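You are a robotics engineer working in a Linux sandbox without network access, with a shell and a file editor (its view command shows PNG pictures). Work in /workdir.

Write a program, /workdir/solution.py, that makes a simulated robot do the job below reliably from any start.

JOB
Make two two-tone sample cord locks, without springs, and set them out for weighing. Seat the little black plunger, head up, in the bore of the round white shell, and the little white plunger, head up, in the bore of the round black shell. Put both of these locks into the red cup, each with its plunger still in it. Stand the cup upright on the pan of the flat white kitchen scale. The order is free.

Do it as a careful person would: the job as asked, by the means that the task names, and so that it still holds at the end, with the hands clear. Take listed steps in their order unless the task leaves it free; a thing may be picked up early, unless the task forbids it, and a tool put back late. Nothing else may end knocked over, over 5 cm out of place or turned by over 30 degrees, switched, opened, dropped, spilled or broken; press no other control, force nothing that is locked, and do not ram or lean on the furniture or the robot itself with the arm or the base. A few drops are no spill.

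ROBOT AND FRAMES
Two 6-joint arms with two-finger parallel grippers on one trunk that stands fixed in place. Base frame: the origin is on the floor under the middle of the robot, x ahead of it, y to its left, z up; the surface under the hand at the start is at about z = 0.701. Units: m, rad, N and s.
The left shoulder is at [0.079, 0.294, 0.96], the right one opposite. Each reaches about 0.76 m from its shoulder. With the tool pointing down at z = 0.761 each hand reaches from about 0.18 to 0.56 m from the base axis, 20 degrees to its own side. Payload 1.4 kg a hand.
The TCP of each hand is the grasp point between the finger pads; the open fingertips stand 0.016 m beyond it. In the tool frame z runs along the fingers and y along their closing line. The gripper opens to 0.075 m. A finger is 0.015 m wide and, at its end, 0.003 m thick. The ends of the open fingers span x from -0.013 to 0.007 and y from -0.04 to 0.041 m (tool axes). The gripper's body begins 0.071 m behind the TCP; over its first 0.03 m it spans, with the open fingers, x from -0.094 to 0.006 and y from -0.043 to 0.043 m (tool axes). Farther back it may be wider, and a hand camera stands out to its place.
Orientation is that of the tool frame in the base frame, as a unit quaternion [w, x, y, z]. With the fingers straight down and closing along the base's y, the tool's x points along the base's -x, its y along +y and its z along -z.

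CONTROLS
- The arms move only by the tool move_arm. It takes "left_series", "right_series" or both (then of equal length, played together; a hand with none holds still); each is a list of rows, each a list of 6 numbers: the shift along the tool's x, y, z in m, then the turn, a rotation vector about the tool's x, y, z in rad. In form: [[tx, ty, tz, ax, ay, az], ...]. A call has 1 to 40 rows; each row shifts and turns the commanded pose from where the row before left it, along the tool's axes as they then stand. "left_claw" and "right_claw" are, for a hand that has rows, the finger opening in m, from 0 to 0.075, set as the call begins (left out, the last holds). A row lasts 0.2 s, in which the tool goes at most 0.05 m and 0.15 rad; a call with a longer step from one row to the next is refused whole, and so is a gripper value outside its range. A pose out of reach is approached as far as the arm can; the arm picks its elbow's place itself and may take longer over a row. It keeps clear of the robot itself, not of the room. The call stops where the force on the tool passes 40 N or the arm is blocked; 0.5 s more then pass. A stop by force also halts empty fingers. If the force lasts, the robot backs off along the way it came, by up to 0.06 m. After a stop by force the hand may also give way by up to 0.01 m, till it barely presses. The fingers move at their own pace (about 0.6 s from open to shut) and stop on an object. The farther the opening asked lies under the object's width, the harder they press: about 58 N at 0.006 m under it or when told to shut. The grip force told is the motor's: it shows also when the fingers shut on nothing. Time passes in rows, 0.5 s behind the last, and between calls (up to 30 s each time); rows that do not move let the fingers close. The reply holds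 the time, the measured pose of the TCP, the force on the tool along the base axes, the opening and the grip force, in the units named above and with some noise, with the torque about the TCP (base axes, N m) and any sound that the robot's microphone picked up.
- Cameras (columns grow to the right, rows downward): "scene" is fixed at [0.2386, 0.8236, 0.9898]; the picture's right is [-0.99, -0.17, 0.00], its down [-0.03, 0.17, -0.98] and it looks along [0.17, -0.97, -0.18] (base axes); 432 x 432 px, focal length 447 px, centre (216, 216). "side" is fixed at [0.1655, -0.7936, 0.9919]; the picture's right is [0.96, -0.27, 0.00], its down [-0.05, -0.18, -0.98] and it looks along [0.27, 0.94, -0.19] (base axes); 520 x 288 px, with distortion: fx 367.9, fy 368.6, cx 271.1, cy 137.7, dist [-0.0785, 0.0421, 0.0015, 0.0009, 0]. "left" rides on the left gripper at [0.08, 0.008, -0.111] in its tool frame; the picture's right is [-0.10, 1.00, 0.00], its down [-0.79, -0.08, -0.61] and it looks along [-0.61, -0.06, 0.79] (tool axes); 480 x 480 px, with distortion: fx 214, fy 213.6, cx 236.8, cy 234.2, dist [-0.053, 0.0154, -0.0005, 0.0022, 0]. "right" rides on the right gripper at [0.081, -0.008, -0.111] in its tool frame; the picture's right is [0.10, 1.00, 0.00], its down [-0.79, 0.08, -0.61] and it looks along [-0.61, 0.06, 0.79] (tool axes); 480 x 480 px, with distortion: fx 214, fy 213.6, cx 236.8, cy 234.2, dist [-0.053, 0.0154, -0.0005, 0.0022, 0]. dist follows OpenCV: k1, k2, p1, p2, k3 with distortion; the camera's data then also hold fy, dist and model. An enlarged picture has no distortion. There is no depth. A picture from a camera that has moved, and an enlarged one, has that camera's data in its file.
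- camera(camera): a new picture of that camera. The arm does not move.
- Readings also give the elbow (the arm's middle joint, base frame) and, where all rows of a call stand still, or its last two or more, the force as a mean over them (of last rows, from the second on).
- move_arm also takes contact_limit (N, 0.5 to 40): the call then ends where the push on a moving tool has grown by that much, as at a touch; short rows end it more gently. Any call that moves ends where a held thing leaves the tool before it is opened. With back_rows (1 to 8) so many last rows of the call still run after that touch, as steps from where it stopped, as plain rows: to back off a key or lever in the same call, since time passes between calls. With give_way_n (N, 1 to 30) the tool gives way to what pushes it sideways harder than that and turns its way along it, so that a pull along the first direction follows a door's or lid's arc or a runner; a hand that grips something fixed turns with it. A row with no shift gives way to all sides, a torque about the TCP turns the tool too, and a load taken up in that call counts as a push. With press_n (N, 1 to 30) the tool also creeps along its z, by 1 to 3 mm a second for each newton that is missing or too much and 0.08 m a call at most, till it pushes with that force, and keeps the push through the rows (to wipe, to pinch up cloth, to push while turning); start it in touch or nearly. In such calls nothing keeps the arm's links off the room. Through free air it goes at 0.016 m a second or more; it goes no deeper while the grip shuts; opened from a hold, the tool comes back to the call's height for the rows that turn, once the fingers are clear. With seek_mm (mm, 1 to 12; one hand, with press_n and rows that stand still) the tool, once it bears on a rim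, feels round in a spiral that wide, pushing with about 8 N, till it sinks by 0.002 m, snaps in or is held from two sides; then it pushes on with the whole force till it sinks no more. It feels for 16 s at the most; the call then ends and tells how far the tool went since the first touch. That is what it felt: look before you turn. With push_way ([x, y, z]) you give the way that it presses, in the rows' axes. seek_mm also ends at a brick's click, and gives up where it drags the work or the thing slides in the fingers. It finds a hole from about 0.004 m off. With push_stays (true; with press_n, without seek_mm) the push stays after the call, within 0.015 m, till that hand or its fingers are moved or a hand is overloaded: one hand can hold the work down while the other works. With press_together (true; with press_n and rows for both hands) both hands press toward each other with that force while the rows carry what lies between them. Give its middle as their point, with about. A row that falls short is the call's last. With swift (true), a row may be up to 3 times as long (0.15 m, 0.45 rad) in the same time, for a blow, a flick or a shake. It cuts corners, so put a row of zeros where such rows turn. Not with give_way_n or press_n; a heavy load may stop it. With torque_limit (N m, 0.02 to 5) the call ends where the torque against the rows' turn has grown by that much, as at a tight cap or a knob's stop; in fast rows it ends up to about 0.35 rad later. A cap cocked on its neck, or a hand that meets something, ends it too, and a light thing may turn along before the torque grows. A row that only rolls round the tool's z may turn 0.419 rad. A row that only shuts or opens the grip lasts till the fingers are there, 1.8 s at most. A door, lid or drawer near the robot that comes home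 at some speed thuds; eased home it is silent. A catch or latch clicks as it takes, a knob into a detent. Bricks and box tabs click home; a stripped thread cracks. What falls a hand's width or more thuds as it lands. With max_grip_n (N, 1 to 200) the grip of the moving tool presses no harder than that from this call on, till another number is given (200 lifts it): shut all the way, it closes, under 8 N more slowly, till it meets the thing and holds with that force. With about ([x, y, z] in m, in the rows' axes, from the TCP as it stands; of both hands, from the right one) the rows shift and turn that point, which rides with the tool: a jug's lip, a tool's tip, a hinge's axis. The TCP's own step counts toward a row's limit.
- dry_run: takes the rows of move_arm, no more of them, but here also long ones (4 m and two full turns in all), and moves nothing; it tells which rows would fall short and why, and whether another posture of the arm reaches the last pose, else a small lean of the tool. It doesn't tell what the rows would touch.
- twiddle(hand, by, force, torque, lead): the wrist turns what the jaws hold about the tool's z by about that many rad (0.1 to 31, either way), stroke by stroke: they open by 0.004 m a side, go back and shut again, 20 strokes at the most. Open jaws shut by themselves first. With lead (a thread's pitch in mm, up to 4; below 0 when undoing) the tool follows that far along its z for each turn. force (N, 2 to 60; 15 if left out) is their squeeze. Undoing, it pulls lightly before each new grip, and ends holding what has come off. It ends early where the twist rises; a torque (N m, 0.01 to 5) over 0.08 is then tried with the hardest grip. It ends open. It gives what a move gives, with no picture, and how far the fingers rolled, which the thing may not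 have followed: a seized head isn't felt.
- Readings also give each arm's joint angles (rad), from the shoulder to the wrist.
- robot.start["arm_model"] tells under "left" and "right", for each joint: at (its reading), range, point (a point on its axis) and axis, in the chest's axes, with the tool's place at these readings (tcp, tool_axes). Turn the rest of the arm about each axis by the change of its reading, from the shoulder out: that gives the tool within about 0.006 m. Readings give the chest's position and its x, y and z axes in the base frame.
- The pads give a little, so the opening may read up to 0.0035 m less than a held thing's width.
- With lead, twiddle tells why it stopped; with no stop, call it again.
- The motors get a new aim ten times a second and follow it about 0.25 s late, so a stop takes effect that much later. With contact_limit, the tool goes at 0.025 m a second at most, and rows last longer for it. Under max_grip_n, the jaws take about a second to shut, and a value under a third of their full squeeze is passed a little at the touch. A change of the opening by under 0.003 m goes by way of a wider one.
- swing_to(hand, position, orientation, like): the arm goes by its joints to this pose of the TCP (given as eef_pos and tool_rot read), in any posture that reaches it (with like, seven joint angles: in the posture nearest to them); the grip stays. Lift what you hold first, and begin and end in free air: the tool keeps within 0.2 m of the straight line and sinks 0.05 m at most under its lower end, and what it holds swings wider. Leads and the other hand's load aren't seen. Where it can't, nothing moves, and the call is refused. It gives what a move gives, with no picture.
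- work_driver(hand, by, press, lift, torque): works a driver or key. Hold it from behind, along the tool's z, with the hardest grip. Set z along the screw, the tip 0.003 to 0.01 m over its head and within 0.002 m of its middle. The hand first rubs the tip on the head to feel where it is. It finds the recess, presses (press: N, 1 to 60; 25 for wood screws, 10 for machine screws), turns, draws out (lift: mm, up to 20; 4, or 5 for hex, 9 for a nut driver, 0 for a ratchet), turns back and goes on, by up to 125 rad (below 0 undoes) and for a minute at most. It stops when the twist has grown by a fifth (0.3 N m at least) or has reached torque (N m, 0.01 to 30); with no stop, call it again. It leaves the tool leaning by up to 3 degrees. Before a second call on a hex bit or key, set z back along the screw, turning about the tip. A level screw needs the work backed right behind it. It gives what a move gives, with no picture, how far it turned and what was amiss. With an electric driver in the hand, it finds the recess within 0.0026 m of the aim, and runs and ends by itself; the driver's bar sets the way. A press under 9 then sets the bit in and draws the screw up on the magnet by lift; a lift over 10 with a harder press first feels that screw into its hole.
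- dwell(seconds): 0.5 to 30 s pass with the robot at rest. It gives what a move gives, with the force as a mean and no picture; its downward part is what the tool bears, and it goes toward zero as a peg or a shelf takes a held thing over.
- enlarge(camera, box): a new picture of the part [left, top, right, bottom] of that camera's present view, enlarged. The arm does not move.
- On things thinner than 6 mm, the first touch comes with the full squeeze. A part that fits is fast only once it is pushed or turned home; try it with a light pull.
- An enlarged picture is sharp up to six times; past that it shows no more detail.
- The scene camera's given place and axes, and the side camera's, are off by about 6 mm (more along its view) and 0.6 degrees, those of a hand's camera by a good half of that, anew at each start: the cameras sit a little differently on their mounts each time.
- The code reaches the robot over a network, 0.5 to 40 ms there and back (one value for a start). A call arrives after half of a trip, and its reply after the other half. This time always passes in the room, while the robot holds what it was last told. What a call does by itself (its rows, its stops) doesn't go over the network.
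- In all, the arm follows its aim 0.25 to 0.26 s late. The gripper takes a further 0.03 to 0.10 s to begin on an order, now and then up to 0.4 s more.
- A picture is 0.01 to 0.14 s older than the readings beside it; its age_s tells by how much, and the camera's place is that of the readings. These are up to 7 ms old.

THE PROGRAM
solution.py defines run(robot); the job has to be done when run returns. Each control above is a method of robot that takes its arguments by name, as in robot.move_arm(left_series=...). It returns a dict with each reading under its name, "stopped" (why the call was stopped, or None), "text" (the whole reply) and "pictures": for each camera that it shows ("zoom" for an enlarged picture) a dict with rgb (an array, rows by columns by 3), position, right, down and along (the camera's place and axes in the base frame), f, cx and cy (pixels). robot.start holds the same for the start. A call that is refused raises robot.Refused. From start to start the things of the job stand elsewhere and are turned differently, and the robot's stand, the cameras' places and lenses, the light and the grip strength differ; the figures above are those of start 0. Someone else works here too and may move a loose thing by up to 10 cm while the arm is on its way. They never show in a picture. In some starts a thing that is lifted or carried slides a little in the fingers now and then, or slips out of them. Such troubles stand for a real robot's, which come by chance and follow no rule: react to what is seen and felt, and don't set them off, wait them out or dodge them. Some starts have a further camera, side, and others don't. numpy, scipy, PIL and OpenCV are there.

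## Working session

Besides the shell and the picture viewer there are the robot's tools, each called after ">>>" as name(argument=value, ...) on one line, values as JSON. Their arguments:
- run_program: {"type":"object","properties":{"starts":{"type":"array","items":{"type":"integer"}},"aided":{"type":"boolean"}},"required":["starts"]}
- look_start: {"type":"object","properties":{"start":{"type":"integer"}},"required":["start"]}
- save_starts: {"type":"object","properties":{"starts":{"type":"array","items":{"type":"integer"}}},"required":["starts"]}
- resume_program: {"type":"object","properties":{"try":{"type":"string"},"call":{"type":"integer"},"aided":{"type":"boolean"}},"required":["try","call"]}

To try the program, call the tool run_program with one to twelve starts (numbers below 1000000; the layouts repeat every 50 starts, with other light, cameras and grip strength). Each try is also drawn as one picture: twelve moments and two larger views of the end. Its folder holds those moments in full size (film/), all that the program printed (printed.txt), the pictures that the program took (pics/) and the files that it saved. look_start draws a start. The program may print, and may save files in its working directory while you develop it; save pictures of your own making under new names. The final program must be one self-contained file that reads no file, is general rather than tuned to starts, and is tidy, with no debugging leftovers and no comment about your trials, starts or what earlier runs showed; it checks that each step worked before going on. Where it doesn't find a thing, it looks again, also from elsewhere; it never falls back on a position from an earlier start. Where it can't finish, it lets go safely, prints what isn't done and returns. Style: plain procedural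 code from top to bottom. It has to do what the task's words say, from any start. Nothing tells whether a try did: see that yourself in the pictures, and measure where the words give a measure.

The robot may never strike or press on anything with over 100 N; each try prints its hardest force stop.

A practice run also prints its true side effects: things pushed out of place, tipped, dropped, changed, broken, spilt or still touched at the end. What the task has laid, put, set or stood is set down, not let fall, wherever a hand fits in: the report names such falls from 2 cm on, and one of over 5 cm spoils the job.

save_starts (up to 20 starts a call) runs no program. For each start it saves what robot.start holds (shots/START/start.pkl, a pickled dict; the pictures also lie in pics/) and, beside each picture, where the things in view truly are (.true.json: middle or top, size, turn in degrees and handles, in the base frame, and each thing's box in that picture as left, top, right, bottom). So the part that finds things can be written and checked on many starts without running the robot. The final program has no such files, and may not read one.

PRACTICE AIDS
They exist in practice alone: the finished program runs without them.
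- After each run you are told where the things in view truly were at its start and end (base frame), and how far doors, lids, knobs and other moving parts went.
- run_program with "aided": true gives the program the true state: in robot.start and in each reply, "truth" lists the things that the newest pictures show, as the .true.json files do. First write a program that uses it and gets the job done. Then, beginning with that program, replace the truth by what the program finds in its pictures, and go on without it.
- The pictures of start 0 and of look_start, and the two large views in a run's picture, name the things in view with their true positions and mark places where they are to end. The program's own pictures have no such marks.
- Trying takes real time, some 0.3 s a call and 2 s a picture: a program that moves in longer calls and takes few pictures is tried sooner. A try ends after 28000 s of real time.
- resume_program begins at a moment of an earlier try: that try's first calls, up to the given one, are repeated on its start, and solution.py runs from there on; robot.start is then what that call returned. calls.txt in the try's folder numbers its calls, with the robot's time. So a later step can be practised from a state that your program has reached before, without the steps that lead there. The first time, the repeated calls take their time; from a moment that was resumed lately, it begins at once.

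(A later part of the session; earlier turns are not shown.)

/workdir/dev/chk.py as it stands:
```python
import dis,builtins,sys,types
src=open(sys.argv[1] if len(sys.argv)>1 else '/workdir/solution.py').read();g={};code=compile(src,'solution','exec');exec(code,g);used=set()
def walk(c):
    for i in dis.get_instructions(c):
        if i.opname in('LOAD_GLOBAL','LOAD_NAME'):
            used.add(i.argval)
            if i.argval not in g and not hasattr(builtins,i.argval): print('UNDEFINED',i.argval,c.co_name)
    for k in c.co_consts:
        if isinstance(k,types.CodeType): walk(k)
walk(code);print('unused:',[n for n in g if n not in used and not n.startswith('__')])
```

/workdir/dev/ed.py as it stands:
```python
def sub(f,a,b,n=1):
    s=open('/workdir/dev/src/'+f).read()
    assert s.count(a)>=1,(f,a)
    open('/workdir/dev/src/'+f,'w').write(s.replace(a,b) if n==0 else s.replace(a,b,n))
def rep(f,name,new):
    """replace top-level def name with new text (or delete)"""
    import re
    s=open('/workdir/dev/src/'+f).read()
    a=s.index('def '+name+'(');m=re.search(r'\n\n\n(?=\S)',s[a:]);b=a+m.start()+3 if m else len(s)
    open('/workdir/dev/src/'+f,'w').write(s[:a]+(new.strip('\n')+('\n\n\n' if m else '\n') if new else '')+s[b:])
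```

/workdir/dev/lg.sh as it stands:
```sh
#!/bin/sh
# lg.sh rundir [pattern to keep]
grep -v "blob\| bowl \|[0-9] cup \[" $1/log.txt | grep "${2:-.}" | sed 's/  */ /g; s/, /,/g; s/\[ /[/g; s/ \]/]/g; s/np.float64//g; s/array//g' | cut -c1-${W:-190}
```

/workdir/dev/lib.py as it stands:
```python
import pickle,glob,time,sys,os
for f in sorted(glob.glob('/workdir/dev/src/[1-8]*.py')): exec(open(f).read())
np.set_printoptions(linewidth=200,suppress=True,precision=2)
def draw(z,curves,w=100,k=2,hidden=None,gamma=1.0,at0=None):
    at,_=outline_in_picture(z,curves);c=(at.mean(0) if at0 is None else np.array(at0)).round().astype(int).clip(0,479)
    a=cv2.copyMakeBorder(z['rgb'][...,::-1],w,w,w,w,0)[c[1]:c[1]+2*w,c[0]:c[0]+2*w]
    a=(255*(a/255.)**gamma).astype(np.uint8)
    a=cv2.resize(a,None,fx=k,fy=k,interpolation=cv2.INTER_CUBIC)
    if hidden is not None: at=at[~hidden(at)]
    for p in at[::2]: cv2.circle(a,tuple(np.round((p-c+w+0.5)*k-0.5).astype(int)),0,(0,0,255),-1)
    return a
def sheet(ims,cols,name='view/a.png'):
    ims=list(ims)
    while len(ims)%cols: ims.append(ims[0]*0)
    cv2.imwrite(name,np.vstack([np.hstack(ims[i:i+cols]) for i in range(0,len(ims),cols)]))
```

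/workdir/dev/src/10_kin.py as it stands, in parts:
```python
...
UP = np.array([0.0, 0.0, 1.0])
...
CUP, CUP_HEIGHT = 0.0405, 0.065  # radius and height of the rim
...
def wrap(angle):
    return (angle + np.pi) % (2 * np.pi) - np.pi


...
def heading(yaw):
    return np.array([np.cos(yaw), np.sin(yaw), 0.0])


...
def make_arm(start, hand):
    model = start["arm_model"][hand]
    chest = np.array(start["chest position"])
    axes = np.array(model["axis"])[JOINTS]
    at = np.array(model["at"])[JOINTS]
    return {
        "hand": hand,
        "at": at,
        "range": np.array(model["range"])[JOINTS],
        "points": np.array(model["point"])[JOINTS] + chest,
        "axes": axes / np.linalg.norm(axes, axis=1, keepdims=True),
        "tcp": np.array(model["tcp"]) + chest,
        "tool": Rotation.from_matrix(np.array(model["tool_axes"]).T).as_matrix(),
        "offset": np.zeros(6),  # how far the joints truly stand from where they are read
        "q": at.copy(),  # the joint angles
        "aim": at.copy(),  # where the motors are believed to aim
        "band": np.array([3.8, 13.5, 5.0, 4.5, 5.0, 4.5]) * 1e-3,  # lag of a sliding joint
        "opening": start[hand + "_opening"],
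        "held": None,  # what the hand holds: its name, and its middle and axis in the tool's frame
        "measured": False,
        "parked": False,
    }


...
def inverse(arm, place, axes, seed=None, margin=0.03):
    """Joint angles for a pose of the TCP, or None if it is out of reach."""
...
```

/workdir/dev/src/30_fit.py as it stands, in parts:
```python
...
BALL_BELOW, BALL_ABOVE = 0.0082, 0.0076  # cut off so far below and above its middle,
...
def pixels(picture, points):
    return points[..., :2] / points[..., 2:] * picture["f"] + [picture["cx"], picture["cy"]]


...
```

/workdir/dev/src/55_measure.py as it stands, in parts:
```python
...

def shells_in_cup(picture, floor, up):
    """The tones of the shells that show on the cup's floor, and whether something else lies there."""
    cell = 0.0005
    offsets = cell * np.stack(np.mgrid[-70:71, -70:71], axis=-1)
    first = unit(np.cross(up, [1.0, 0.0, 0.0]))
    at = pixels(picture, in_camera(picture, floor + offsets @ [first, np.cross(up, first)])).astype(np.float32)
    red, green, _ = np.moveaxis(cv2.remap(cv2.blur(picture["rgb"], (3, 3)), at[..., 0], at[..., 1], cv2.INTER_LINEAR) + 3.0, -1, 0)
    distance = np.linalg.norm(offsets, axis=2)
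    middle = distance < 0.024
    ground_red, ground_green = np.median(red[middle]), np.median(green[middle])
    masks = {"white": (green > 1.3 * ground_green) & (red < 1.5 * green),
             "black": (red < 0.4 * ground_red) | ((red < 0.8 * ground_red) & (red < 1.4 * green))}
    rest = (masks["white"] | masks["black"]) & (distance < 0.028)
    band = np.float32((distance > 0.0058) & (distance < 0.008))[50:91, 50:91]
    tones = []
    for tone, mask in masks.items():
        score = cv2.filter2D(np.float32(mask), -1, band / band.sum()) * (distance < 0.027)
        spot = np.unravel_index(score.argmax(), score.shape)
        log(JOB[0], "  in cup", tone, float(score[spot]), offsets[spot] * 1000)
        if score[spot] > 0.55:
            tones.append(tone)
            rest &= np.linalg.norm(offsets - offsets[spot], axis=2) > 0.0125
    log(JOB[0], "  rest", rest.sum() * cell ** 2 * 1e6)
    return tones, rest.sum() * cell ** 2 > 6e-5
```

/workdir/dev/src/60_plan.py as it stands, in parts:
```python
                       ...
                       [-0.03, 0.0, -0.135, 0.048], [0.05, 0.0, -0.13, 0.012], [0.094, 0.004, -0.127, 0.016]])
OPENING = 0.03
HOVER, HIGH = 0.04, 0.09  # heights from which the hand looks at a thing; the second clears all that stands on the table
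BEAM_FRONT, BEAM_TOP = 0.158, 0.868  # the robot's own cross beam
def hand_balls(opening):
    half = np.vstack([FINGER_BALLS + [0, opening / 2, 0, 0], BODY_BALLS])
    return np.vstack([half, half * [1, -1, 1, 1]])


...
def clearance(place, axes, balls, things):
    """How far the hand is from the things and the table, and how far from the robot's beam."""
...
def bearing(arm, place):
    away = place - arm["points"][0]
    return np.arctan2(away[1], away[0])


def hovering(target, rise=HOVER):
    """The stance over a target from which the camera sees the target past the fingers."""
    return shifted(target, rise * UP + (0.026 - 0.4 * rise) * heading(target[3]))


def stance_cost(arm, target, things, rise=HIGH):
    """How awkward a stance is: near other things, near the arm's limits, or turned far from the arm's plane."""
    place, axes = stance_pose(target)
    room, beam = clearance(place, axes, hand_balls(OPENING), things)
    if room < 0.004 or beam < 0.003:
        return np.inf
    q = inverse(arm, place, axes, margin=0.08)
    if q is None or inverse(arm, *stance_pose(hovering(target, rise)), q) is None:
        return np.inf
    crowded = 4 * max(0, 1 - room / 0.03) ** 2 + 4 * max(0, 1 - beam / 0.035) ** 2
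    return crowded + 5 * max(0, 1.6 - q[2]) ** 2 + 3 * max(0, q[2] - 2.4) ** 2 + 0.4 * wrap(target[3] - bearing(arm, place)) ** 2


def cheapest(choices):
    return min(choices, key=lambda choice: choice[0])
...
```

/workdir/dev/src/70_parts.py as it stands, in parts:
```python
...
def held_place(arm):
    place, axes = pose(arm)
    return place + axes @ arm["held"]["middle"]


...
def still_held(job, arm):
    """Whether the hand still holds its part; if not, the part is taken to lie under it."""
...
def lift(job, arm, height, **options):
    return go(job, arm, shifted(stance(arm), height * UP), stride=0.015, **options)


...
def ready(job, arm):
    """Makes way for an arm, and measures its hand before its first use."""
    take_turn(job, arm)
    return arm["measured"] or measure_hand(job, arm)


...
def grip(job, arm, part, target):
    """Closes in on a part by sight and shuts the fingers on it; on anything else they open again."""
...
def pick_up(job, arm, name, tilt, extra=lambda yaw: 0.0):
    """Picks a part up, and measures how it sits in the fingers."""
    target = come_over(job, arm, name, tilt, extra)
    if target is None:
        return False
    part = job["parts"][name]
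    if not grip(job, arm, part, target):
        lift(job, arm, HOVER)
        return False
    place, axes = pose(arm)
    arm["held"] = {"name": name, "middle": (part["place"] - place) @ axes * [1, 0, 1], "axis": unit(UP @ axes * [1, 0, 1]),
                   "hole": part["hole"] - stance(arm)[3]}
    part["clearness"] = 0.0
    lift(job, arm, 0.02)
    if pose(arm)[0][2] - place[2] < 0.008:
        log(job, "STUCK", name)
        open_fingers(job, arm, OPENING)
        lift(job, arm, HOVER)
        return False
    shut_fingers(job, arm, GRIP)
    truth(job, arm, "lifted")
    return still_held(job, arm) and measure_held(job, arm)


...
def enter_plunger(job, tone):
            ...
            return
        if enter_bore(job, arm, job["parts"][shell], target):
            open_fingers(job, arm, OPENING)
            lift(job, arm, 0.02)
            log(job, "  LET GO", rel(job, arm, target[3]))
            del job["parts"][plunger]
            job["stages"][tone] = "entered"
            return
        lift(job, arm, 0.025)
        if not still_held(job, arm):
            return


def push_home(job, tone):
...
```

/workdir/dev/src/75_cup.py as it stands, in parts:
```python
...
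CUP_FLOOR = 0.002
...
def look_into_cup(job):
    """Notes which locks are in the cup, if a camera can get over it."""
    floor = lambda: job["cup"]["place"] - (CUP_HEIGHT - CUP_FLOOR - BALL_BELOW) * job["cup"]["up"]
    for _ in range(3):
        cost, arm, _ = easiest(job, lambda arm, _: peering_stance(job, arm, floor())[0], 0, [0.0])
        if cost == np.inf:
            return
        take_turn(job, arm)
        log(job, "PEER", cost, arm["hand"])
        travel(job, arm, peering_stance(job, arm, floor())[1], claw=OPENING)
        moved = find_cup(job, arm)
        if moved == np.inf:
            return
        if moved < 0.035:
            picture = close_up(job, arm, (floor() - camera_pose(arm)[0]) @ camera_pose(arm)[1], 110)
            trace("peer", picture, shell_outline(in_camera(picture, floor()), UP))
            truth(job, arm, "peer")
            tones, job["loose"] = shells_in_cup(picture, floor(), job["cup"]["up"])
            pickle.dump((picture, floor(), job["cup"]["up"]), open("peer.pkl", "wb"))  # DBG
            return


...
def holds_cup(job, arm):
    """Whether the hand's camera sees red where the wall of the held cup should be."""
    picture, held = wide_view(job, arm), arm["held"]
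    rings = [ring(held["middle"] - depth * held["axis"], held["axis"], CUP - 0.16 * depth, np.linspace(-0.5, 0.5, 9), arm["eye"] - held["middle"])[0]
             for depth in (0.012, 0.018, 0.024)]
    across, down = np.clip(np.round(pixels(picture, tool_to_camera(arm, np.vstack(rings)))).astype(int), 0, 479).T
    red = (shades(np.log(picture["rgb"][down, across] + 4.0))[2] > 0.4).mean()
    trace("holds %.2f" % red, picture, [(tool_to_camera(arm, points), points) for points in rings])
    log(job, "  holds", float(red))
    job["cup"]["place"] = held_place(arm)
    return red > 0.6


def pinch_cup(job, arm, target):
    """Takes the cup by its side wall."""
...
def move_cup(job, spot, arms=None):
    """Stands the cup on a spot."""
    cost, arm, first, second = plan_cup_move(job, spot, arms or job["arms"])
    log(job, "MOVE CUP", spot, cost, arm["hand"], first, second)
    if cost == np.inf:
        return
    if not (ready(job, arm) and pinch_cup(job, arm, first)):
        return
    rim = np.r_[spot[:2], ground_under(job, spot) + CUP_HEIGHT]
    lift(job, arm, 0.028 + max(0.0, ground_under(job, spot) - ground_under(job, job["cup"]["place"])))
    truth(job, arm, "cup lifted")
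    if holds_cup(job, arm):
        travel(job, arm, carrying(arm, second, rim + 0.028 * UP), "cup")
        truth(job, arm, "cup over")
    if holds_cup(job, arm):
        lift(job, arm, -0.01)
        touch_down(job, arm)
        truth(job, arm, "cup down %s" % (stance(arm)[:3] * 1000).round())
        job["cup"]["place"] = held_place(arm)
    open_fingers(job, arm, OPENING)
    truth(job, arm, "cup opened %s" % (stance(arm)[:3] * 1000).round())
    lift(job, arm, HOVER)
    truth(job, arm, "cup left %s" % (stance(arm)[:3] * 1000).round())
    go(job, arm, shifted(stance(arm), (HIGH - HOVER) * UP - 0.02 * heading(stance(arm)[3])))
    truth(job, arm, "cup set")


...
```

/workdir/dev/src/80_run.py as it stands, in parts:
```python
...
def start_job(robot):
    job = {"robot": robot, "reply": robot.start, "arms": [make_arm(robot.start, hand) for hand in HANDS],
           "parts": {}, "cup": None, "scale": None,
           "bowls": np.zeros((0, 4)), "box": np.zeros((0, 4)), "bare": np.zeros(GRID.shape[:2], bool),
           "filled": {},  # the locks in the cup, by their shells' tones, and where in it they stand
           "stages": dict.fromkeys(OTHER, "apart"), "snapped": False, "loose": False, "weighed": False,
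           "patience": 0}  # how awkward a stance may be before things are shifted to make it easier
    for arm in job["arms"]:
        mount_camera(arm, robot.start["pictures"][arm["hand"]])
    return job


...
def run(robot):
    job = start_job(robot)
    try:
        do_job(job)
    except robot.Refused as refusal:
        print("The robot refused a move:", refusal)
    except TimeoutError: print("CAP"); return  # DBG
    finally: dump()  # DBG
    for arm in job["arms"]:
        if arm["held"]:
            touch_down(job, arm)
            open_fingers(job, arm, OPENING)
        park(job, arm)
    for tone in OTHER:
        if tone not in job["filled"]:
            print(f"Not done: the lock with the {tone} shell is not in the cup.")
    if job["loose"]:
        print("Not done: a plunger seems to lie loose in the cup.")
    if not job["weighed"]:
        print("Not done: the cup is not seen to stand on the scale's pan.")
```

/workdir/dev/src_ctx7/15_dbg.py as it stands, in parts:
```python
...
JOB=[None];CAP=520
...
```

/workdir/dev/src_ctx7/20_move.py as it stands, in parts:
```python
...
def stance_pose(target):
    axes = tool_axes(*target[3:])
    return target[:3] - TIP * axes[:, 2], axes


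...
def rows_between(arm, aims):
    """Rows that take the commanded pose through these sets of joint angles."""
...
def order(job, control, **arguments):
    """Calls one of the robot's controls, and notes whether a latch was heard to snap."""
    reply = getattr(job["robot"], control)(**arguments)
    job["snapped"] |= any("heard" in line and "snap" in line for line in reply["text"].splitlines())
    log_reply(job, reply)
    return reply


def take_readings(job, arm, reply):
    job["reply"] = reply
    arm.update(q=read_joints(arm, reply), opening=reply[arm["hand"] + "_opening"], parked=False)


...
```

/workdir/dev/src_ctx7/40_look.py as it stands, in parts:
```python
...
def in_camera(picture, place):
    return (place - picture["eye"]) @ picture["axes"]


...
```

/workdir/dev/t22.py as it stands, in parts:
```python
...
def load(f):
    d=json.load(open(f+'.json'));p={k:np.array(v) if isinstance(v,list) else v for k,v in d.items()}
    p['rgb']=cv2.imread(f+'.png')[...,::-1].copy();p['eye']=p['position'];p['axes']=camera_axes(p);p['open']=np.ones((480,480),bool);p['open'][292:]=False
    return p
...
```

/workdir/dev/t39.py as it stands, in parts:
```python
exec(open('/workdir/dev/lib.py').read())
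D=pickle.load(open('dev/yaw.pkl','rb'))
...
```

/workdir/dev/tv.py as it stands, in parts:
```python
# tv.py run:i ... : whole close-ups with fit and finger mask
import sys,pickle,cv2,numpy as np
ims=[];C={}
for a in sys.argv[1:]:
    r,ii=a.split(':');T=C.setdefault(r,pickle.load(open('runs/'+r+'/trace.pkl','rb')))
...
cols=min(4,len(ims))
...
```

```bash
cd /workdir; W=170 dev/lg.sh runs/044_start11 | grep -v "  hole\| hole shell\| hole plunger\|miss" | head -90
```

```text
 23.9 #26 CALIBRATED [-0.36 0.48 0.77 -1.8 1.28 2.76 -0.61 -0.12 0.23 -0.68 -1.87 -1.82] 0.489 10
 23.9 #26 scale 0.159 [0.4 0.34 0.72] 2.493
 23.9 #26 scale 0.578 [0.64 0.15 0.72] -0.027
 23.9 #26 scale 0.238 [0.36 0.31 0.72] -3.142
 23.9 #26 scale 0.434 [0.64 0.16 0.72] -0.027
 23.9 #26 SEAT black [('shell','black'),('plunger','white')] 0.169 0.605 left 0.100
 49.0 #26 HAND left [0.34 0.11 0.7] [([-2.2,3.6,-5.4]),([-2.1,3.6,-5.6]),([-2.1,3.5,-5.3])]
 49.0 #26 over left ('shell','black') 0.090 0.436 [0.25 0.23 0.71 -1.27 0.1 0.]
 51.8 #27 over left ('shell','black') 0.040 0.453 [0.25 0.23 0.71 -1.26 0.1 0.]
 54.9 #28 over left ('shell','black') 0.040 1.686 [0.25 0.23 0.71 1.14 0.1 0.]
 60.9 #29 over left ('shell','black') 0.040 5.612 [0.25 0.23 0.71 -1.11 0.1 0.]
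 66.9 #30 over left ('plunger','white') 0.090 0.049 [0.36 0.01 0.71 -0.62 0.1 0.]
 70.2 #31 over left ('plunger','white') 0.040 0.130 [0.36 0.01 0.71 -0.62 0.1 0.]
 73.2 #32 SEAT black [] 0.207 0.878 left 0.100
 73.2 #32 over left ('plunger','white') 0.040 0.758 [0.36 0.01 0.71 -0.61 0.1 0.]
 88.3 #37 grip 8.600
 91.0 #37 TRUTH lifted pl[396,-46,709]/0 pl[354,11,730]/0 sh[250,228,709]/0 re[473,197,734]/0 sh[230,154,709]/0
 91.0 #38 held [-1.18 0. 15.2] [-0.82 -0.03 15.32 -0.09] 0.826
 91.0 #38 held hole 2.000 50 was 53
 91.0 #38 over left ('shell','black') 0.040 0.695 [0.25 0.23 0.71 -1.11 0.1 0.]
 95.0 #40 held [-0.82 -0.03 15.32] [-0.95 -0.06 15.43 -0.75] 0.817
 95.0 #40 held hole 2.400 53 was 50
 98.1 #43 OVER 1 [-0.5 0. -1.4] T[-1 -0 -16] t 1 0 d179
100.1 #44 IN True [2. -0.8 3.1] T[0 -1 -10] t 1 8 d179
102.0 #45 IN True [1.2 0.8 5.4] T[0 0 -8] t 1 0 d178
105.6 #45 LET GO T[1 0 -7] t 0 0 d178
105.6 #45 PUSH ('shell','black') 0.403 left 0.000
105.6 #45 over left ('shell','black') 0.040 0.403 [0.25 0.23 0.71 -1.26 0. 0.]
116.1 #50 heard: snap
118.5 #50 pushed 5 [-3. 0. -10.3] T[0 0 -2] t 1 1 d178
118.5 #50 ended [-3. 0. -10.3]
120.4 #51 SNAPPED True T[0 0 -2] t 0 0 d178
121.8 #51 FILL black 1.703 left 0.550
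121.8 #51 over left ('shell','black') 0.040 0.960 [0.25 0.23 0.71 -1.56 0.55 0.]
132.0 #55 grip 17.900
134.7 #55 TRUTH lifted pl[396,-46,709]/0 pl[249,228,735]/1 sh[249,228,732]/1 re[473,197,734]/0 sh[230,154,709]/0
134.7 #56 held [-0.9 -0. 13.27] [-0.12 0.01 11.9 0.] 0.800
134.7 #56 held hole 0.200 69 was 75
142.5 #57 cup [475.52 201.83 759.25] [0.31 0.06 57.] 0.884
144.3 #58 cup [475.96 204.25 757.84] [0.4 -0.3 57.] 0.874
146.3 #58 depth [0.4 -0.4 -45.3]
146.3 #58 TRUTH low pl[396,-46,709]/0 pl[479,212,722]/1 sh[479,212,720]/1 re[473,196,734]/1 sh[230,154,709]/0
149.7 #58 TRUTH out pl[396,-46,709]/0 pl[478,216,715]/0 sh[478,216,713]/0 re[473,201,734]/0 sh[230,154,709]/0
149.7 #58 SEAT white [('shell','white'),('plunger','black')] 1.304 2.414 left -0.100
149.7 #58 over left ('shell','white') 0.090 0.144 [0.23 0.15 0.71 -1.3 -0.1 0.]
159.2 #59 over left ('shell','white') 0.040 0.208 [0.23 0.15 0.71 -1.3 -0.1 0.]
161.7 #60 over left ('plunger','black') 0.090 2.150 [0.4 -0.05 0.71 -2.6 -0.1 0.]
165.8 #62 over left ('plunger','black') 0.040 4.116 [0.4 -0.04 0.71 -2.59 -0.1 0.]
168.9 #63 SEAT white [] 2.006 6.293 right -0.300
168.9 #63 SHIFT ('shell','white') [0.32 0.02 0.7] 0.333 left 0.000
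168.9 #63 over left ('shell','white') 0.040 0.328 [0.23 0.16 0.71 -1.3 0. 0.]
189.8 #67 grip 17.600
192.4 #67 TRUTH lifted pl[396,-46,709]/0 pl[478,216,715]/0 sh[478,216,713]/0 re[473,201,734]/0 sh[232,152,732]/2
192.4 #68 held [-2.07 0. 12.85] [-1.69 -0.03 12.11 0.] 0.949
192.4 #68 held hole 0.700 -67 was 83
192.4 #68 set down ('shell','white') [0.32 0.02 0.71 -0.82 -0. 0.]
197.5 #68 sank 14.326 [317.83 23.03 706.44]
199.2 #68 sank 2.464 [317.97 22.42 703.98]
199.2 #68 TRUTH down pl[396,-46,709]/0 pl[478,216,715]/0 sh[478,216,713]/0 re[473,201,734]/0 sh[316,21,709]/2
201.7 #68 TRUTH set pl[396,-46,709]/0 pl[478,216,715]/0 sh[478,216,713]/0 re[473,201,734]/0 sh[316,21,709]/0
201.7 #68 SEAT white [('shell','white')] 2.006 2.286 right 0.000
219.3 #68 HAND right [0.32 -0.06 0.7] [([1. ,-1.3,1.4]),([0.9,-1.5,2.6]),([0.9,-1.4,1.8])]
219.3 #68 over right ('shell','white') 0.090 0.280 [0.32 0.02 0.71 0.9 0. 0.]
221.5 #69 over right ('shell','white') 0.040 0.276 [0.32 0.02 0.71 0.9 0. 0.]
224.3 #70 SEAT white [] 1.287 1.985 right 0.000
224.3 #70 over right ('plunger','black') 0.090 1.985 [0.4 -0.05 0.71 2.44 0. 0.]
233.6 #71 over right ('plunger','black') 0.040 3.171 [0.4 -0.05 0.71 2.44 0. 0.]
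239.5 #73 SEAT white [] 2.075 2.832 right 0.000
239.5 #73 over right ('plunger','black') 0.040 2.832 [0.4 -0.04 0.71 2.45 0. 0.]
248.6 #75 SEAT white [] 2.020 2.769 right 0.000
248.6 #75 over right ('plunger','black') 0.040 2.769 [0.4 -0.04 0.71 2.45 0. 0.]
256.7 #77 SEAT white [] 2.024 2.773 right 0.000
256.7 #77 over right ('plunger','black') 0.040 2.773 [0.4 -0.04 0.71 2.45 0. 0.]
265.2 #79 SEAT white [] 2.011 2.755 right 0.000
265.2 #79 over right ('plunger','black') 0.040 2.755 [0.4 -0.04 0.71 2.45 0. 0.]
273.3 #81 SEAT white [] 2.049 2.805 right 0.000
273.3 #81 over right ('plunger','black') 0.040 2.805 [0.4 -0.04 0.71 2.45 0. 0.]
281.3 #83 SEAT white [] 2.011 2.757 right 0.000
281.3 #83 over right ('plunger','black') 0.040 2.757 [0.4 -0.04 0.71 2.45 0. 0.]
289.0 #85 SEAT white [] 2.044 2.804 right 0.000
289.0 #85 over right ('plunger','black') 0.040 2.804 [0.4 -0.04 0.71 2.45 0. 0.]
297.0 #87 SEAT white [] 2.002 2.743 right 0.000
297.0 #87 over right ('plunger','black') 0.040 2.743 [0.4 -0.04 0.71 2.45 0. 0.]
304.9 #89 SEAT white [] 2.006 2.749 right 0.000
304.9 #89 over right ('plunger','black') 0.040 2.749 [0.4 -0.04 0.71 2.45 0. 0.]
313.6 #91 SEAT white [] 2.007 2.755 right 0.000
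313.6 #91 over right ('plunger','black') 0.040 2.755 [0.4 -0.04 0.71 2.45 0. 0.]
322.5 #93 SEAT white [] 2.041 2.798 right 0.000
322.5 #93 over right ('plunger','black') 0.040 2.798 [0.4 -0.04 0.71 2.45 0. 0.]
331.5 #95 SEAT white [] 2.043 2.798 right 0.000
```

```bash
cd /workdir; python3 dev/tv.py 044_start11:60,61,62,63,70,71,72,73; W=170 dev/lg.sh runs/044_start11 | sed -n '/^224/,/^256/p'
```

```text
224.3 #70 hole shell 5.200 33 rel -19
224.3 #70 SEAT white [] 1.287 1.985 right 0.000
224.3 #70 over right ('plunger','black') 0.090 1.985 [0.4 -0.05 0.71 2.44 0. 0.]
233.6 #71 hole plunger 3.100 0 rel 40
233.6 #71 over right ('plunger','black') 0.040 3.171 [0.4 -0.05 0.71 2.44 0. 0.]
236.6 #72 hole plunger 3.700 0 rel 40
236.6 #72 miss [7.67 -0.74 37.63] [0.92 -1. 56.98] 0.827
239.5 #73 SEAT white [] 2.075 2.832 right 0.000
239.5 #73 over right ('plunger','black') 0.040 2.832 [0.4 -0.04 0.71 2.45 0. 0.]
245.8 #74 hole plunger 2.900 0 rel 40
245.8 #74 miss [9.79 1.33 38.99] [0.71 -1. 56.99] 0.846
248.6 #75 SEAT white [] 2.020 2.769 right 0.000
248.6 #75 over right ('plunger','black') 0.040 2.769 [0.4 -0.04 0.71 2.45 0. 0.]
253.9 #76 hole plunger 3.900 0 rel 40
253.9 #76 miss [12.4 1.02 37.41] [1.26 -0.92 56.98] 0.825
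256.7 #77 SEAT white [] 2.024 2.773 right 0.000
```

View /workdir/view/a.png

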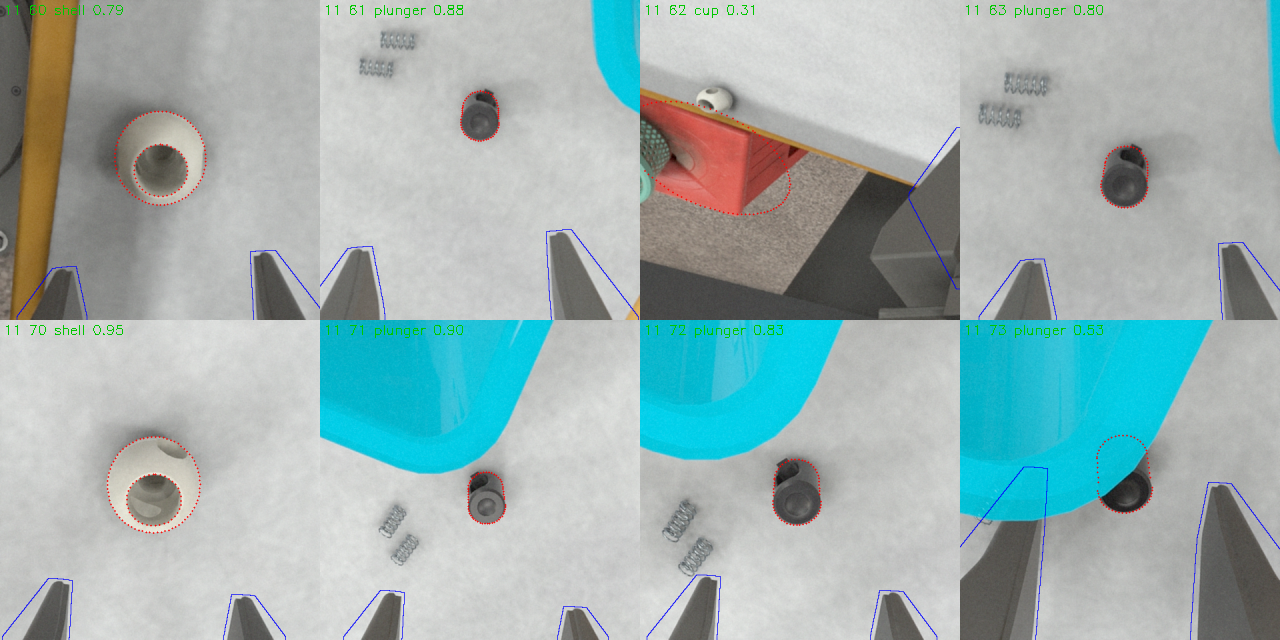

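View /workdir/runs/044_start11/film.png

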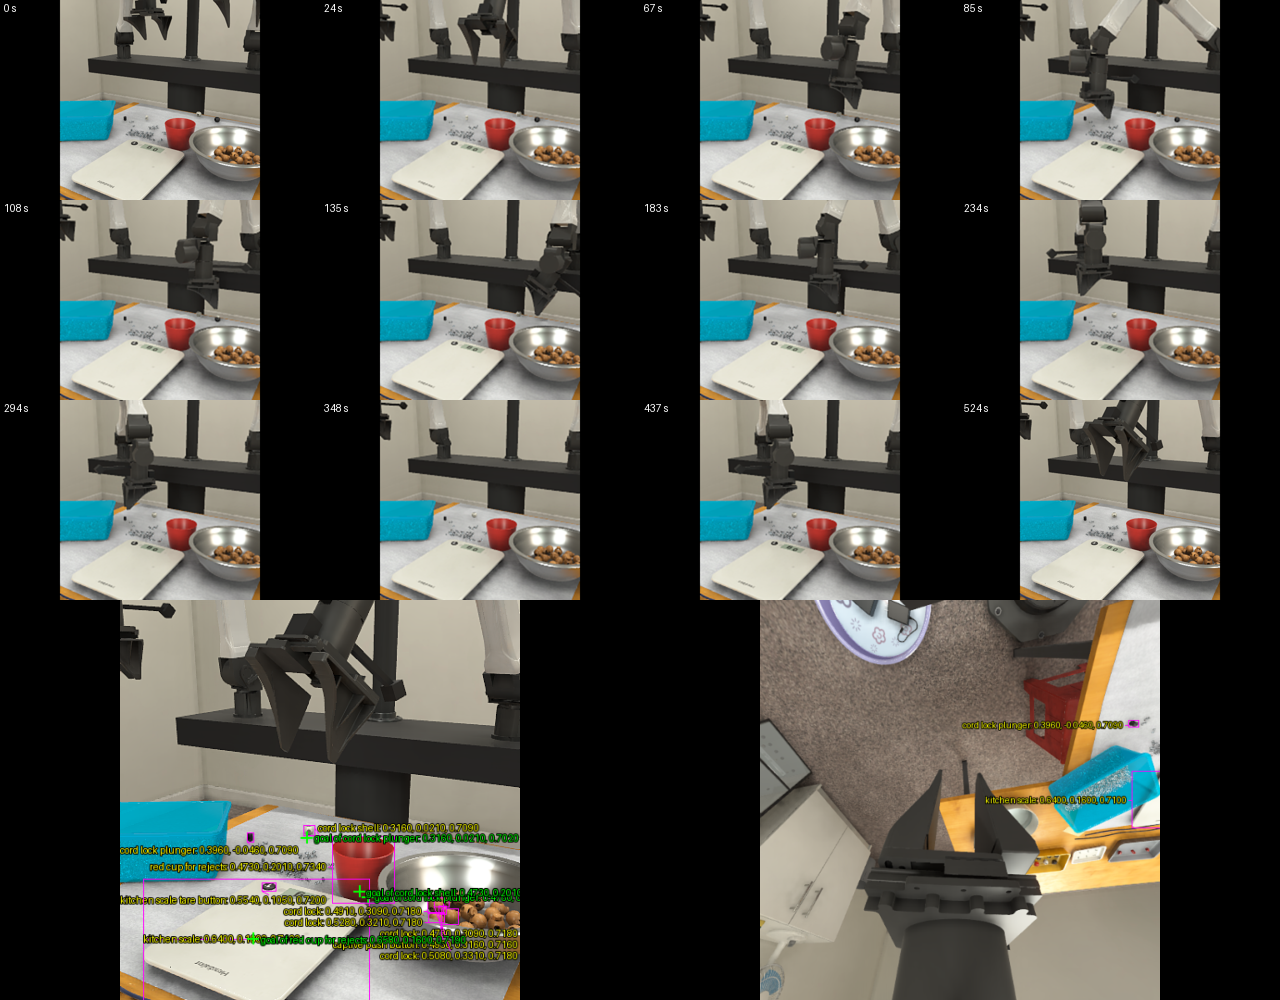

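```bash
cd /workdir; for s in 10 12 14; do echo == $s; W=120 dev/lg.sh runs/044_start$s "over .*shell\|bore miss\|OVER\|IN \|LET GO" | awk '/bore miss|OVER|IN |LET GO/{if(p)print p;p="";print;next}{p=$0}' ; done
```

```text
== 10
 85.9 #39 over right ('shell','black') 0.040 0.267 [0.32 0.05 0.71 0.49 0.2 0.]
 90.5 #43 bore miss [1.92 -1.68 -1.25]
 92.1 #44 bore miss [-5.38 1.6 -4.62]
 93.6 #45 bore miss [5.6 -3.58 0.49]
 95.2 #46 bore miss [2.85 -2.19 2.67]
 96.9 #47 bore miss [4.58 -2.58 2.69]
 98.5 #48 bore miss [2.01 -0.67 5.39]
100.4 #49 bore miss [4.14 -1.77 3.51]
102.2 #50 bore miss [3.21 -0.64 4.8]
103.3 #50 over right ('shell','black') 0.040 0.271 [0.32 0.05 0.71 0.49 0.2 0.]
107.6 #54 bore miss [-0.51 -1.65 -0.78]
109.2 #55 bore miss [-0.47 0.42 -2.93]
109.2 #55 OVER 1 [-0.5 0.4 -2.9] T[-1 -0 -18] t 0 0 d-178
111.1 #56 IN True [1. -0.5 4.7] T[1 -0 -10] t 1 2 d-179
113.0 #57 IN True [0.7 -0.5 4.9] T[0 -1 -10] t 1 1 d-179
114.8 #58 IN True [1.1 -0.4 4.6] T[0 -1 -10] t 1 1 d-179
116.7 #59 IN True [1.2 -0.4 4.4] T[0 0 -10] t 1 1 d-180
118.6 #60 IN True [1.1 -0.3 4.7] T[1 0 -10] t 2 1 d179
120.5 #61 IN True [1.3 -0.4 5.] T[1 0 -10] t 2 1 d179
124.0 #61 LET GO T[0 0 -7] t 0 0 d174
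215.3 #85 over left ('shell','white') 0.040 0.297 [0.37 0.23 0.71 -0.24 0.2 0.]
219.8 #89 bore miss [0.77 0.9 -1.8]
221.3 #90 bore miss [3.28 0.11 1.17]
222.9 #91 bore miss [-2.97 -0.05 -1.66]
224.4 #92 bore miss [7.42 -0.49 -0.57]
226.0 #93 bore miss [4.01 -0.13 2.7]
227.6 #94 bore miss [4.55 -0.46 2.]
229.3 #95 bore miss [8.41 0.22 3.28]
231.1 #96 bore miss [-1.2 -0.58 3.72]
231.1 #96 OVER 7 [-1.2 -0.6 3.7] T[-1 -2 -12] t 2 5 d-3
233.0 #97 IN True [1.8 0.1 6.2] T[2 -0 -9] t 1 7 d-3
236.9 #97 LET GO T[1 -0 -2] t 0 0 d-3
== 12
 74.4 #40 over left ('shell','black') 0.040 0.858 [0.39 0.1 0.71 -1.9 0. 0.]
 80.0 #44 bore miss [0.18 -0.21 -2.2]
 80.0 #44 OVER 0 [0.2 -0.2 -2.2] T[1 1 -19] t 4 0 d-180
 81.8 #45 IN True [0.3 -0.1 4.5] T[1 1 -13] t 4 0 d-180
 83.7 #46 IN True [0. -0. 4.8] T[1 1 -13] t 4 0 d-180
 85.6 #47 IN True [-1. -0.7 8.1] T[-0 -1 -9] t 4 0 d179
 89.0 #47 LET GO T[-0 -1 -7] t 0 0 d176
157.4 #69 over left ('shell','white') 0.040 0.068 [0.35 0.17 0.71 -0.43 0.1 0.]
162.8 #73 bore miss [1.99 0.98 0.53]
164.5 #74 bore miss [-1.23 0.09 -2.7]
165.9 #75 bore miss [9.71 0.8 3.48]
167.7 #76 bore miss [1.29 0.64 2.73]
169.3 #77 bore miss [8.25 0.47 1.97]
171.2 #78 bore miss [3.18 -1.38 3.62]
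173.0 #79 bore miss [6.5 -0.73 1.93]
174.6 #80 bore miss [8.19 1.04 3.92]
175.6 #80 over left ('shell','white') 0.040 0.064 [0.35 0.17 0.71 -0.43 0.1 0.]
179.3 #84 bore miss [0.24 0.13 -2.55]
179.3 #84 OVER 0 [0.2 0.1 -2.5] T[0 1 -19] t 1 0 d-178
181.2 #85 IN True [-1. 0.1 3.6] T[-1 0 -12] t 1 2 d-178
183.0 #86 IN True [-0.7 0. 7.4] T[-1 -0 -8] t 1 2 d-178
186.4 #86 LET GO T[-1 0 -2] t 0 0 d-179
== 14
 83.1 #36 over right ('shell','black') 0.040 0.148 [0.27 0.07 0.71 1.07 0.1 0.]
 88.2 #40 bore miss [-0.21 0.19 -2.58]
 88.2 #40 OVER 0 [-0.2 0.2 -2.6] T[0 0 -18] t 1 0 d2
 90.2 #41 IN True [-2. 0.3 2.] T[-2 0 -13] t 1 0 d2
 92.2 #42 IN True [-0.7 -0.1 5.6] T[-1 -0 -10] t 1 5 d2
 96.2 #42 LET GO T[0 0 -7] t 0 0 d4
233.1 #75 over right ('shell','white') 0.040 0.714 [0.34 0.03 0.71 0.41 0. 0.]
240.8 #79 bore miss [-2.19 0.75 -4.19]
242.4 #80 bore miss [1.1 -0.97 -0.49]
244.1 #81 bore miss [-2.38 0.88 -2.94]
245.6 #82 bore miss [3.57 -2.63 -0.91]
247.3 #83 bore miss [-1.55 0.28 -1.81]
248.9 #84 bore miss [2.84 -2.17 0.17]
250.6 #85 bore miss [-0.4 -0.57 -1.79]
250.6 #85 OVER 6 [-0.4 -0.6 -1.8] T[-1 -0 -16] t 6 0 d-1
252.7 #86 IN True [3. -1. 5.5] T[2 -1 -7] t 6 17 d-2
254.8 #86 over right ('shell','white') 0.040 0.521 [0.34 0.02 0.71 0.41 0. 0.]
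258.8 #90 bore miss [-1.58 1.79 -5.69]
260.4 #91 bore miss [0.92 -0.17 -1.36]
260.4 #91 OVER 1 [0.9 -0.2 -1.4] T[1 0 -16] t 4 0 d-1
262.4 #92 IN True [-0.1 0.3 3.8] T[-0 1 -11] t 4 2 d-1
264.4 #93 IN True [-1.6 0.9 4.4] T[-2 0 -10] t 4 14 d-2
266.4 #94 IN True [0.2 0.2 9.5] T[0 0 -7] t 4 0 d0
270.1 #94 LET GO T[0 0 -2] t 0 0 d0
```

```bash
cd /workdir; python3 - <<'E'
exec(open('/workdir/dev/ed.py').read())
rep('20_move.py','play','''
def believed_aim(arm, before, aims):
    """Where the motors really aim after a move through free air, as told by the joints that slid."""
    q, band, expected, way_gone = arm["q"], arm["band"], before, np.zeros(6)
    for aim in aims:
        step = np.clip(expected, aim - band, aim + band) - expected
        expected, way_gone = expected + step, way_gone + np.abs(step)
    unplanned = np.where(np.abs(q - before) > 0.0035, q + np.sign(q - before) * band, np.clip(aims[-1], q - band, q + band))
    return np.where(way_gone > 0.0035, aims[-1] + q - expected, unplanned)


def play(job, arm, aims, claw=None, free=True, **options):
    """Sends the motors through these aims, and tells whether they got there."""
    hand, before = arm["hand"], arm["q"]
    rows = rows_between(arm, [arm["aim"]] + list(aims))
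    if claw is not None:
        options[hand + "_claw"] = float(claw)
    for first in range(0, len(rows), 40):
        reply = order(job, "move_arm", **{hand + "_series": rows[first:first + 40]}, **options)
        if reply["stopped"]:
            break
    take_readings(job, arm, reply)
    if reply["stopped"] or "out of reach" in reply["text"]:
        arm["aim"] = arm["q"].copy()
        return False
    arm["aim"] = believed_aim(arm, before, aims) if free else aims[-1]
    return True
''')
f='60_plan.py'
sub(f,'OPENING = 0.03\n','SIGHT_BALLS = np.array([[0.025, 0.0, -0.025, 0.008], [0.043, 0.0, -0.055, 0.008], [0.055, 0.0, -0.072, 0.006]])  # the camera\'s view of the tips\nOPENING = 0.03\n')
rep(f,'stance_cost','''
def stance_cost(arm, target, things, rise=HIGH):
    """How awkward a stance is: near other things or the arm's limits, turned far from the arm's plane, or like one that failed."""
    place, axes = stance_pose(target)
    room, beam = clearance(place, axes, hand_balls(OPENING), things)
    if room < 0.004 or beam < 0.003 or clearance(place, axes, SIGHT_BALLS, things)[0] < 0:
        return np.inf
    q = inverse(arm, place, axes, margin=0.08)
    if q is None or inverse(arm, *stance_pose(hovering(target, rise)), q) is None:
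        return np.inf
    crowded = 4 * max(0, 1 - room / 0.03) ** 2 + 4 * max(0, 1 - beam / 0.035) ** 2
    strained = 5 * max(0, 1.6 - q[2]) ** 2 + 3 * max(0, q[2] - 2.4) ** 2 + 0.4 * wrap(target[3] - bearing(arm, place)) ** 2
    return crowded + strained + sum(np.exp(-np.sum(((target - failed) / np.repeat([0.04, 0.4], 3)) ** 2)) for failed in arm["failed"])
''')
sub('10_kin.py','''        "measured": False,''','''        "failed": [],  # stances in which something went wrong
        "measured": False,''')
f='70_parts.py'
sub(f,'''    if not grip(job, arm, part, target):
''','''    if not grip(job, arm, part, target):
        arm["failed"].append(target)
''')
sub(f,'''        lift(job, arm, 0.025)
        if not still_held(job, arm):
            return
''','''        lift(job, arm, 0.025)
        if not still_held(job, arm):
            return
    arm["failed"].append(target)
''')
E
cat > dev/t40.py <<'E'
exec(open('/workdir/dev/lib.py').read())
ims=[]
for f in sorted(glob.glob('runs/04[3-9]*/peer.pkl')):
    p,floor,up=pickle.load(open(f,'rb'))
    a=cv2.resize(p['rgb'][...,::-1],(320,320),interpolation=cv2.INTER_AREA);cv2.putText(a,f[5:-9],(3,14),0,0.5,(0,255,0),1);ims.append(a)
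sheet(ims,4)
E
python3 dev/t40.py
```

```text
(no output)
```

View /workdir/view/a.png

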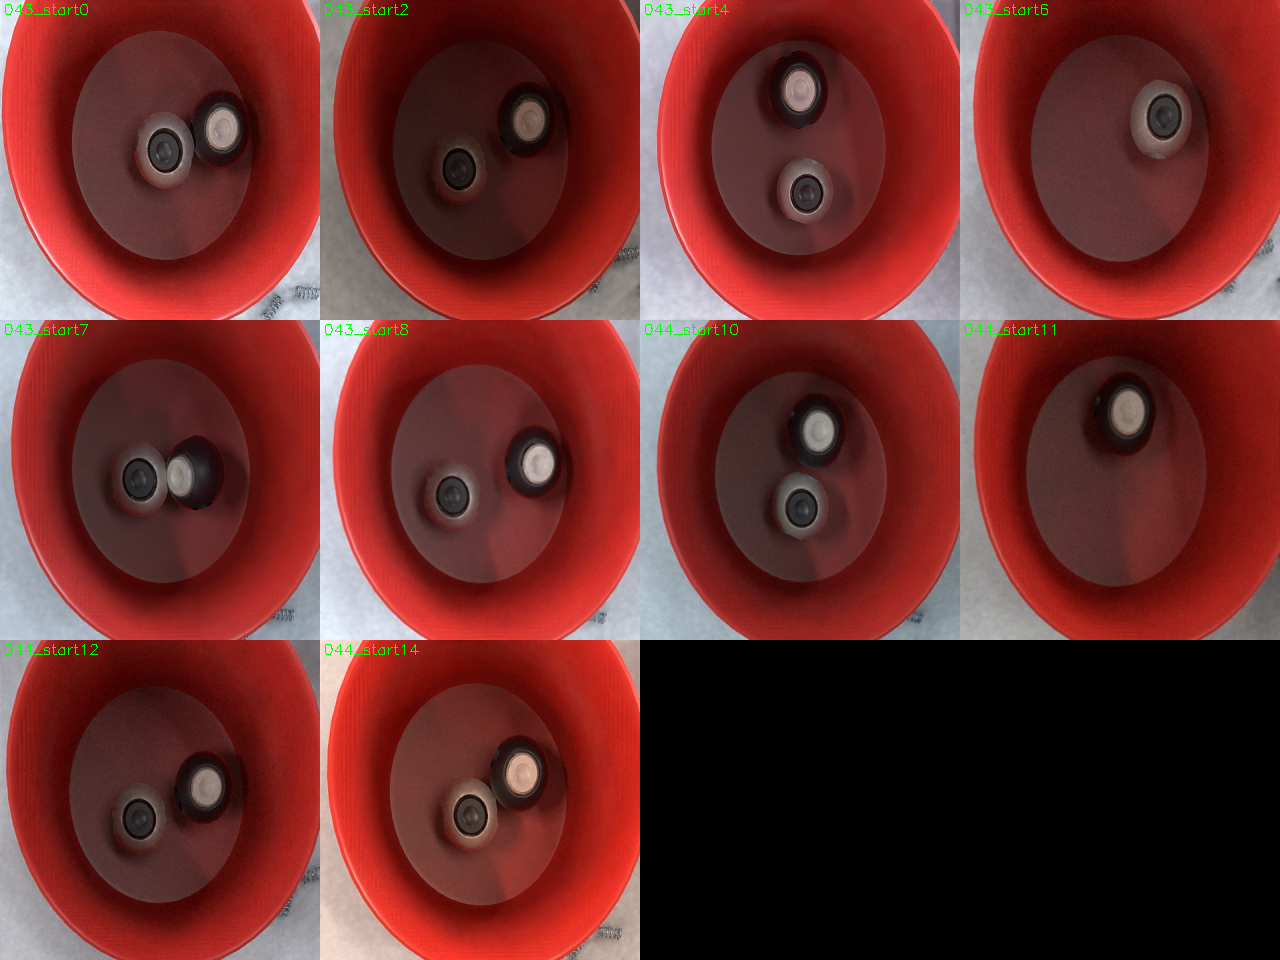

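```bash
cd /workdir; python3 - <<'E'
exec(open('/workdir/dev/ed.py').read())
rep('55_measure.py','shells_in_cup','''
def locks_in_cup(picture, middle):
    """The locks that show round a point over the cup's floor, each by its head of the other tone: their shells' tones and places."""
    spots = 0.0005 * np.mgrid[-56:57, -56:57, :1].reshape(3, -1).T
    spots = spots[np.linalg.norm(spots, axis=1) < 0.028]
    green = np.log(cv2.GaussianBlur(picture["rgb"][..., 1].astype(np.float32), (0, 0), 1.5) + 5)
    ways = np.array([heading(angle) for angle in np.arange(16) * np.pi / 8])
    at = lambda radius: pixels(picture, in_camera(picture, middle + spots[:, None] + radius * ways))
    head, shell = (ndimage.map_coordinates(green, at(radius).T[::-1], order=1, mode="nearest") for radius in (0.0036, 0.0064))
    locks = {}
    for tone, contrast in (("black", head - shell), ("white", shell - head)):
        score = np.percentile(contrast, 20, axis=0)
        log(JOB[0], "  in cup", tone, float(score.max()), spots[score.argmax()] * 1000)
        if score.max() > 0.25:
            locks[tone] = spots[score.argmax()]
    return locks
''')
E
cat > dev/t41.py <<'E'
exec(open('/workdir/dev/lib.py').read())
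def log(j,*a): print(*a,end=' ')
for f in sorted(glob.glob('runs/04[3-9]*/peer.pkl')):
    p,floor,up=pickle.load(open(f,'rb'))
    print(f[5:-9],end=' ');locks_in_cup(p,floor+0.008*UP);print()
E
python3 dev/t41.py
```

```text
043_start0   in cup black 1.5060009956359863 [19.5  0.5  0. ]   in cup white 0.5278410911560059 [2.5 2.  0. ] 
043_start2   in cup black 1.640859603881836 [18.   0.5  0. ]   in cup white 0.3910243511199951 [-8.   4.5  0. ] 
043_start4   in cup black 1.5211572647094727 [ 3.5 18.   0. ]   in cup white 0.6314234733581543 [-5.  16.5  0. ] 
043_start6   in cup black 0.2359304428100586 [11.5  3.5  0. ]   in cup white 0.3952207565307617 [15.  -0.5  0. ] 
043_start7   in cup black 0.8747282028198242 [ 4.5 -1.5  0. ]   in cup white 0.3661234378814697 [-6.   3.5  0. ] 
043_start8   in cup black 1.4319629669189453 [17.5  0.   0. ]   in cup white 0.46649813652038574 [-11.  -1.   0.] 
044_start10   in cup black 1.599745273590088 [ 7.5 12.5  0. ]   in cup white 0.6224143505096436 [-3. -5.  0.] 
044_start11   in cup black 1.6915664672851562 [ 5.5 15.   0. ]   in cup white 0.7490394115447998 [-4. 14.  0.] 
044_start12   in cup black 1.5957703590393066 [13. -7.  0.]   in cup white 0.5607964992523193 [ 3.5 -5.5  0. ] 
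044_start14   in cup black 1.500903606414795 [14.5  2.   0. ]   in cup white 0.49483823776245117 [-6.  -1.5  0. ] 
```

```bash
cd /workdir; python3 - <<'E'
exec(open('/workdir/dev/ed.py').read())
rep('55_measure.py','locks_in_cup','''
def locks_in_cup(picture, middle):
    """The locks that show round a point over the cup's floor, each by its head of the other tone: their shells' tones and places."""
    spots = 0.0005 * np.mgrid[-56:57, -56:57, :1].reshape(3, -1).T
    spots = spots[np.linalg.norm(spots, axis=1) < 0.028]
    green = np.log(cv2.GaussianBlur(picture["rgb"][..., 1].astype(np.float32), (0, 0), 1.5) + 5)
    ways = np.array([heading(angle) for angle in np.arange(16) * np.pi / 8])
    at = lambda radius: pixels(picture, in_camera(picture, middle + spots[:, None] + radius * ways))
    head, shell = (ndimage.map_coordinates(green, at(radius).T[::-1], order=1, mode="nearest") for radius in (0.0036, 0.0064))
    locks = {}
    for tone, contrast, least in (("black", head - shell, 0.5), ("white", shell - head, 0.2)):
        score = np.percentile(contrast, 20, axis=0)
        for other in locks.values():
            score[np.linalg.norm(spots - other, axis=1) < 0.0135] = 0
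        log(JOB[0], "  in cup", tone, float(score.max()), spots[score.argmax()] * 1000)
        if score.max() > least:
            locks[tone] = spots[score.argmax()]
    return locks
''')
f='75_cup.py'
sub(f,'''floor = lambda: job["cup"]["place"] - (CUP_HEIGHT - CUP_FLOOR - BALL_BELOW) * job["cup"]["up"]''','''heads = lambda: job["cup"]["place"] - (CUP_HEIGHT - CUP_FLOOR - 2 * BALL_BELOW) * job["cup"]["up"]''')
sub(f,'floor()','heads()',0)
sub(f,'''            tones, job["loose"] = shells_in_cup(picture, heads(), job["cup"]["up"])
''','''            job["filled"] = locks_in_cup(picture, heads())
''')
sub(f,'''    if not (ready(job, arm) and pinch_cup(job, arm, first)):
        return
''','''    if not (ready(job, arm) and pinch_cup(job, arm, first)):
        return arm["failed"].append(first)
''')
sub(f,'''        job["cup"]["place"] = held_place(arm)
    open_fingers''','''        job["cup"]["place"] = held_place(arm)
    else:
        arm["failed"].append(first)
    open_fingers''')
f='80_run.py'
sub(f,' "loose": False,','')
sub(f,'''    if job["loose"]:
        print("Not done: a plunger seems to lie loose in the cup.")
''','')
sub(f,'shell is not in the cup.','shell is not seen in the cup.')
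E
python3 dev/t41.py; dev/mk.sh dev/none.py; python3 dev/chk.py
```

```text
043_start0   in cup black 1.5060009956359863 [19.5  0.5  0. ]   in cup white 0.5278410911560059 [2.5 2.  0. ] 
043_start2   in cup black 1.640859603881836 [18.   0.5  0. ]   in cup white 0.3910243511199951 [-8.   4.5  0. ] 
043_start4   in cup black 1.5211572647094727 [ 3.5 18.   0. ]   in cup white 0.5928206443786621 [-2. -8.  0.] 
043_start6   in cup black 0.2359304428100586 [11.5  3.5  0. ]   in cup white 0.3952207565307617 [15.  -0.5  0. ] 
043_start7   in cup black 0.8747282028198242 [ 4.5 -1.5  0. ]   in cup white 0.26666712760925293 [-8.  4.  0.] 
043_start8   in cup black 1.4319629669189453 [17.5  0.   0. ]   in cup white 0.46649813652038574 [-11.  -1.   0.] 
044_start10   in cup black 1.599745273590088 [ 7.5 12.5  0. ]   in cup white 0.6224143505096436 [-3. -5.  0.] 
044_start11   in cup black 1.6915664672851562 [ 5.5 15.   0. ]   in cup white 0.06038832664489746 [19.  20.5  0. ] 
044_start12   in cup black 1.5957703590393066 [13. -7.  0.]   in cup white 0.4259488582611084 [-9.5  3.   0. ] 
044_start14   in cup black 1.500903606414795 [14.5  2.   0. ]   in cup white 0.49483823776245117 [-6.  -1.5  0. ] 
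unused: ['time', 'SEATED', 'run']
```

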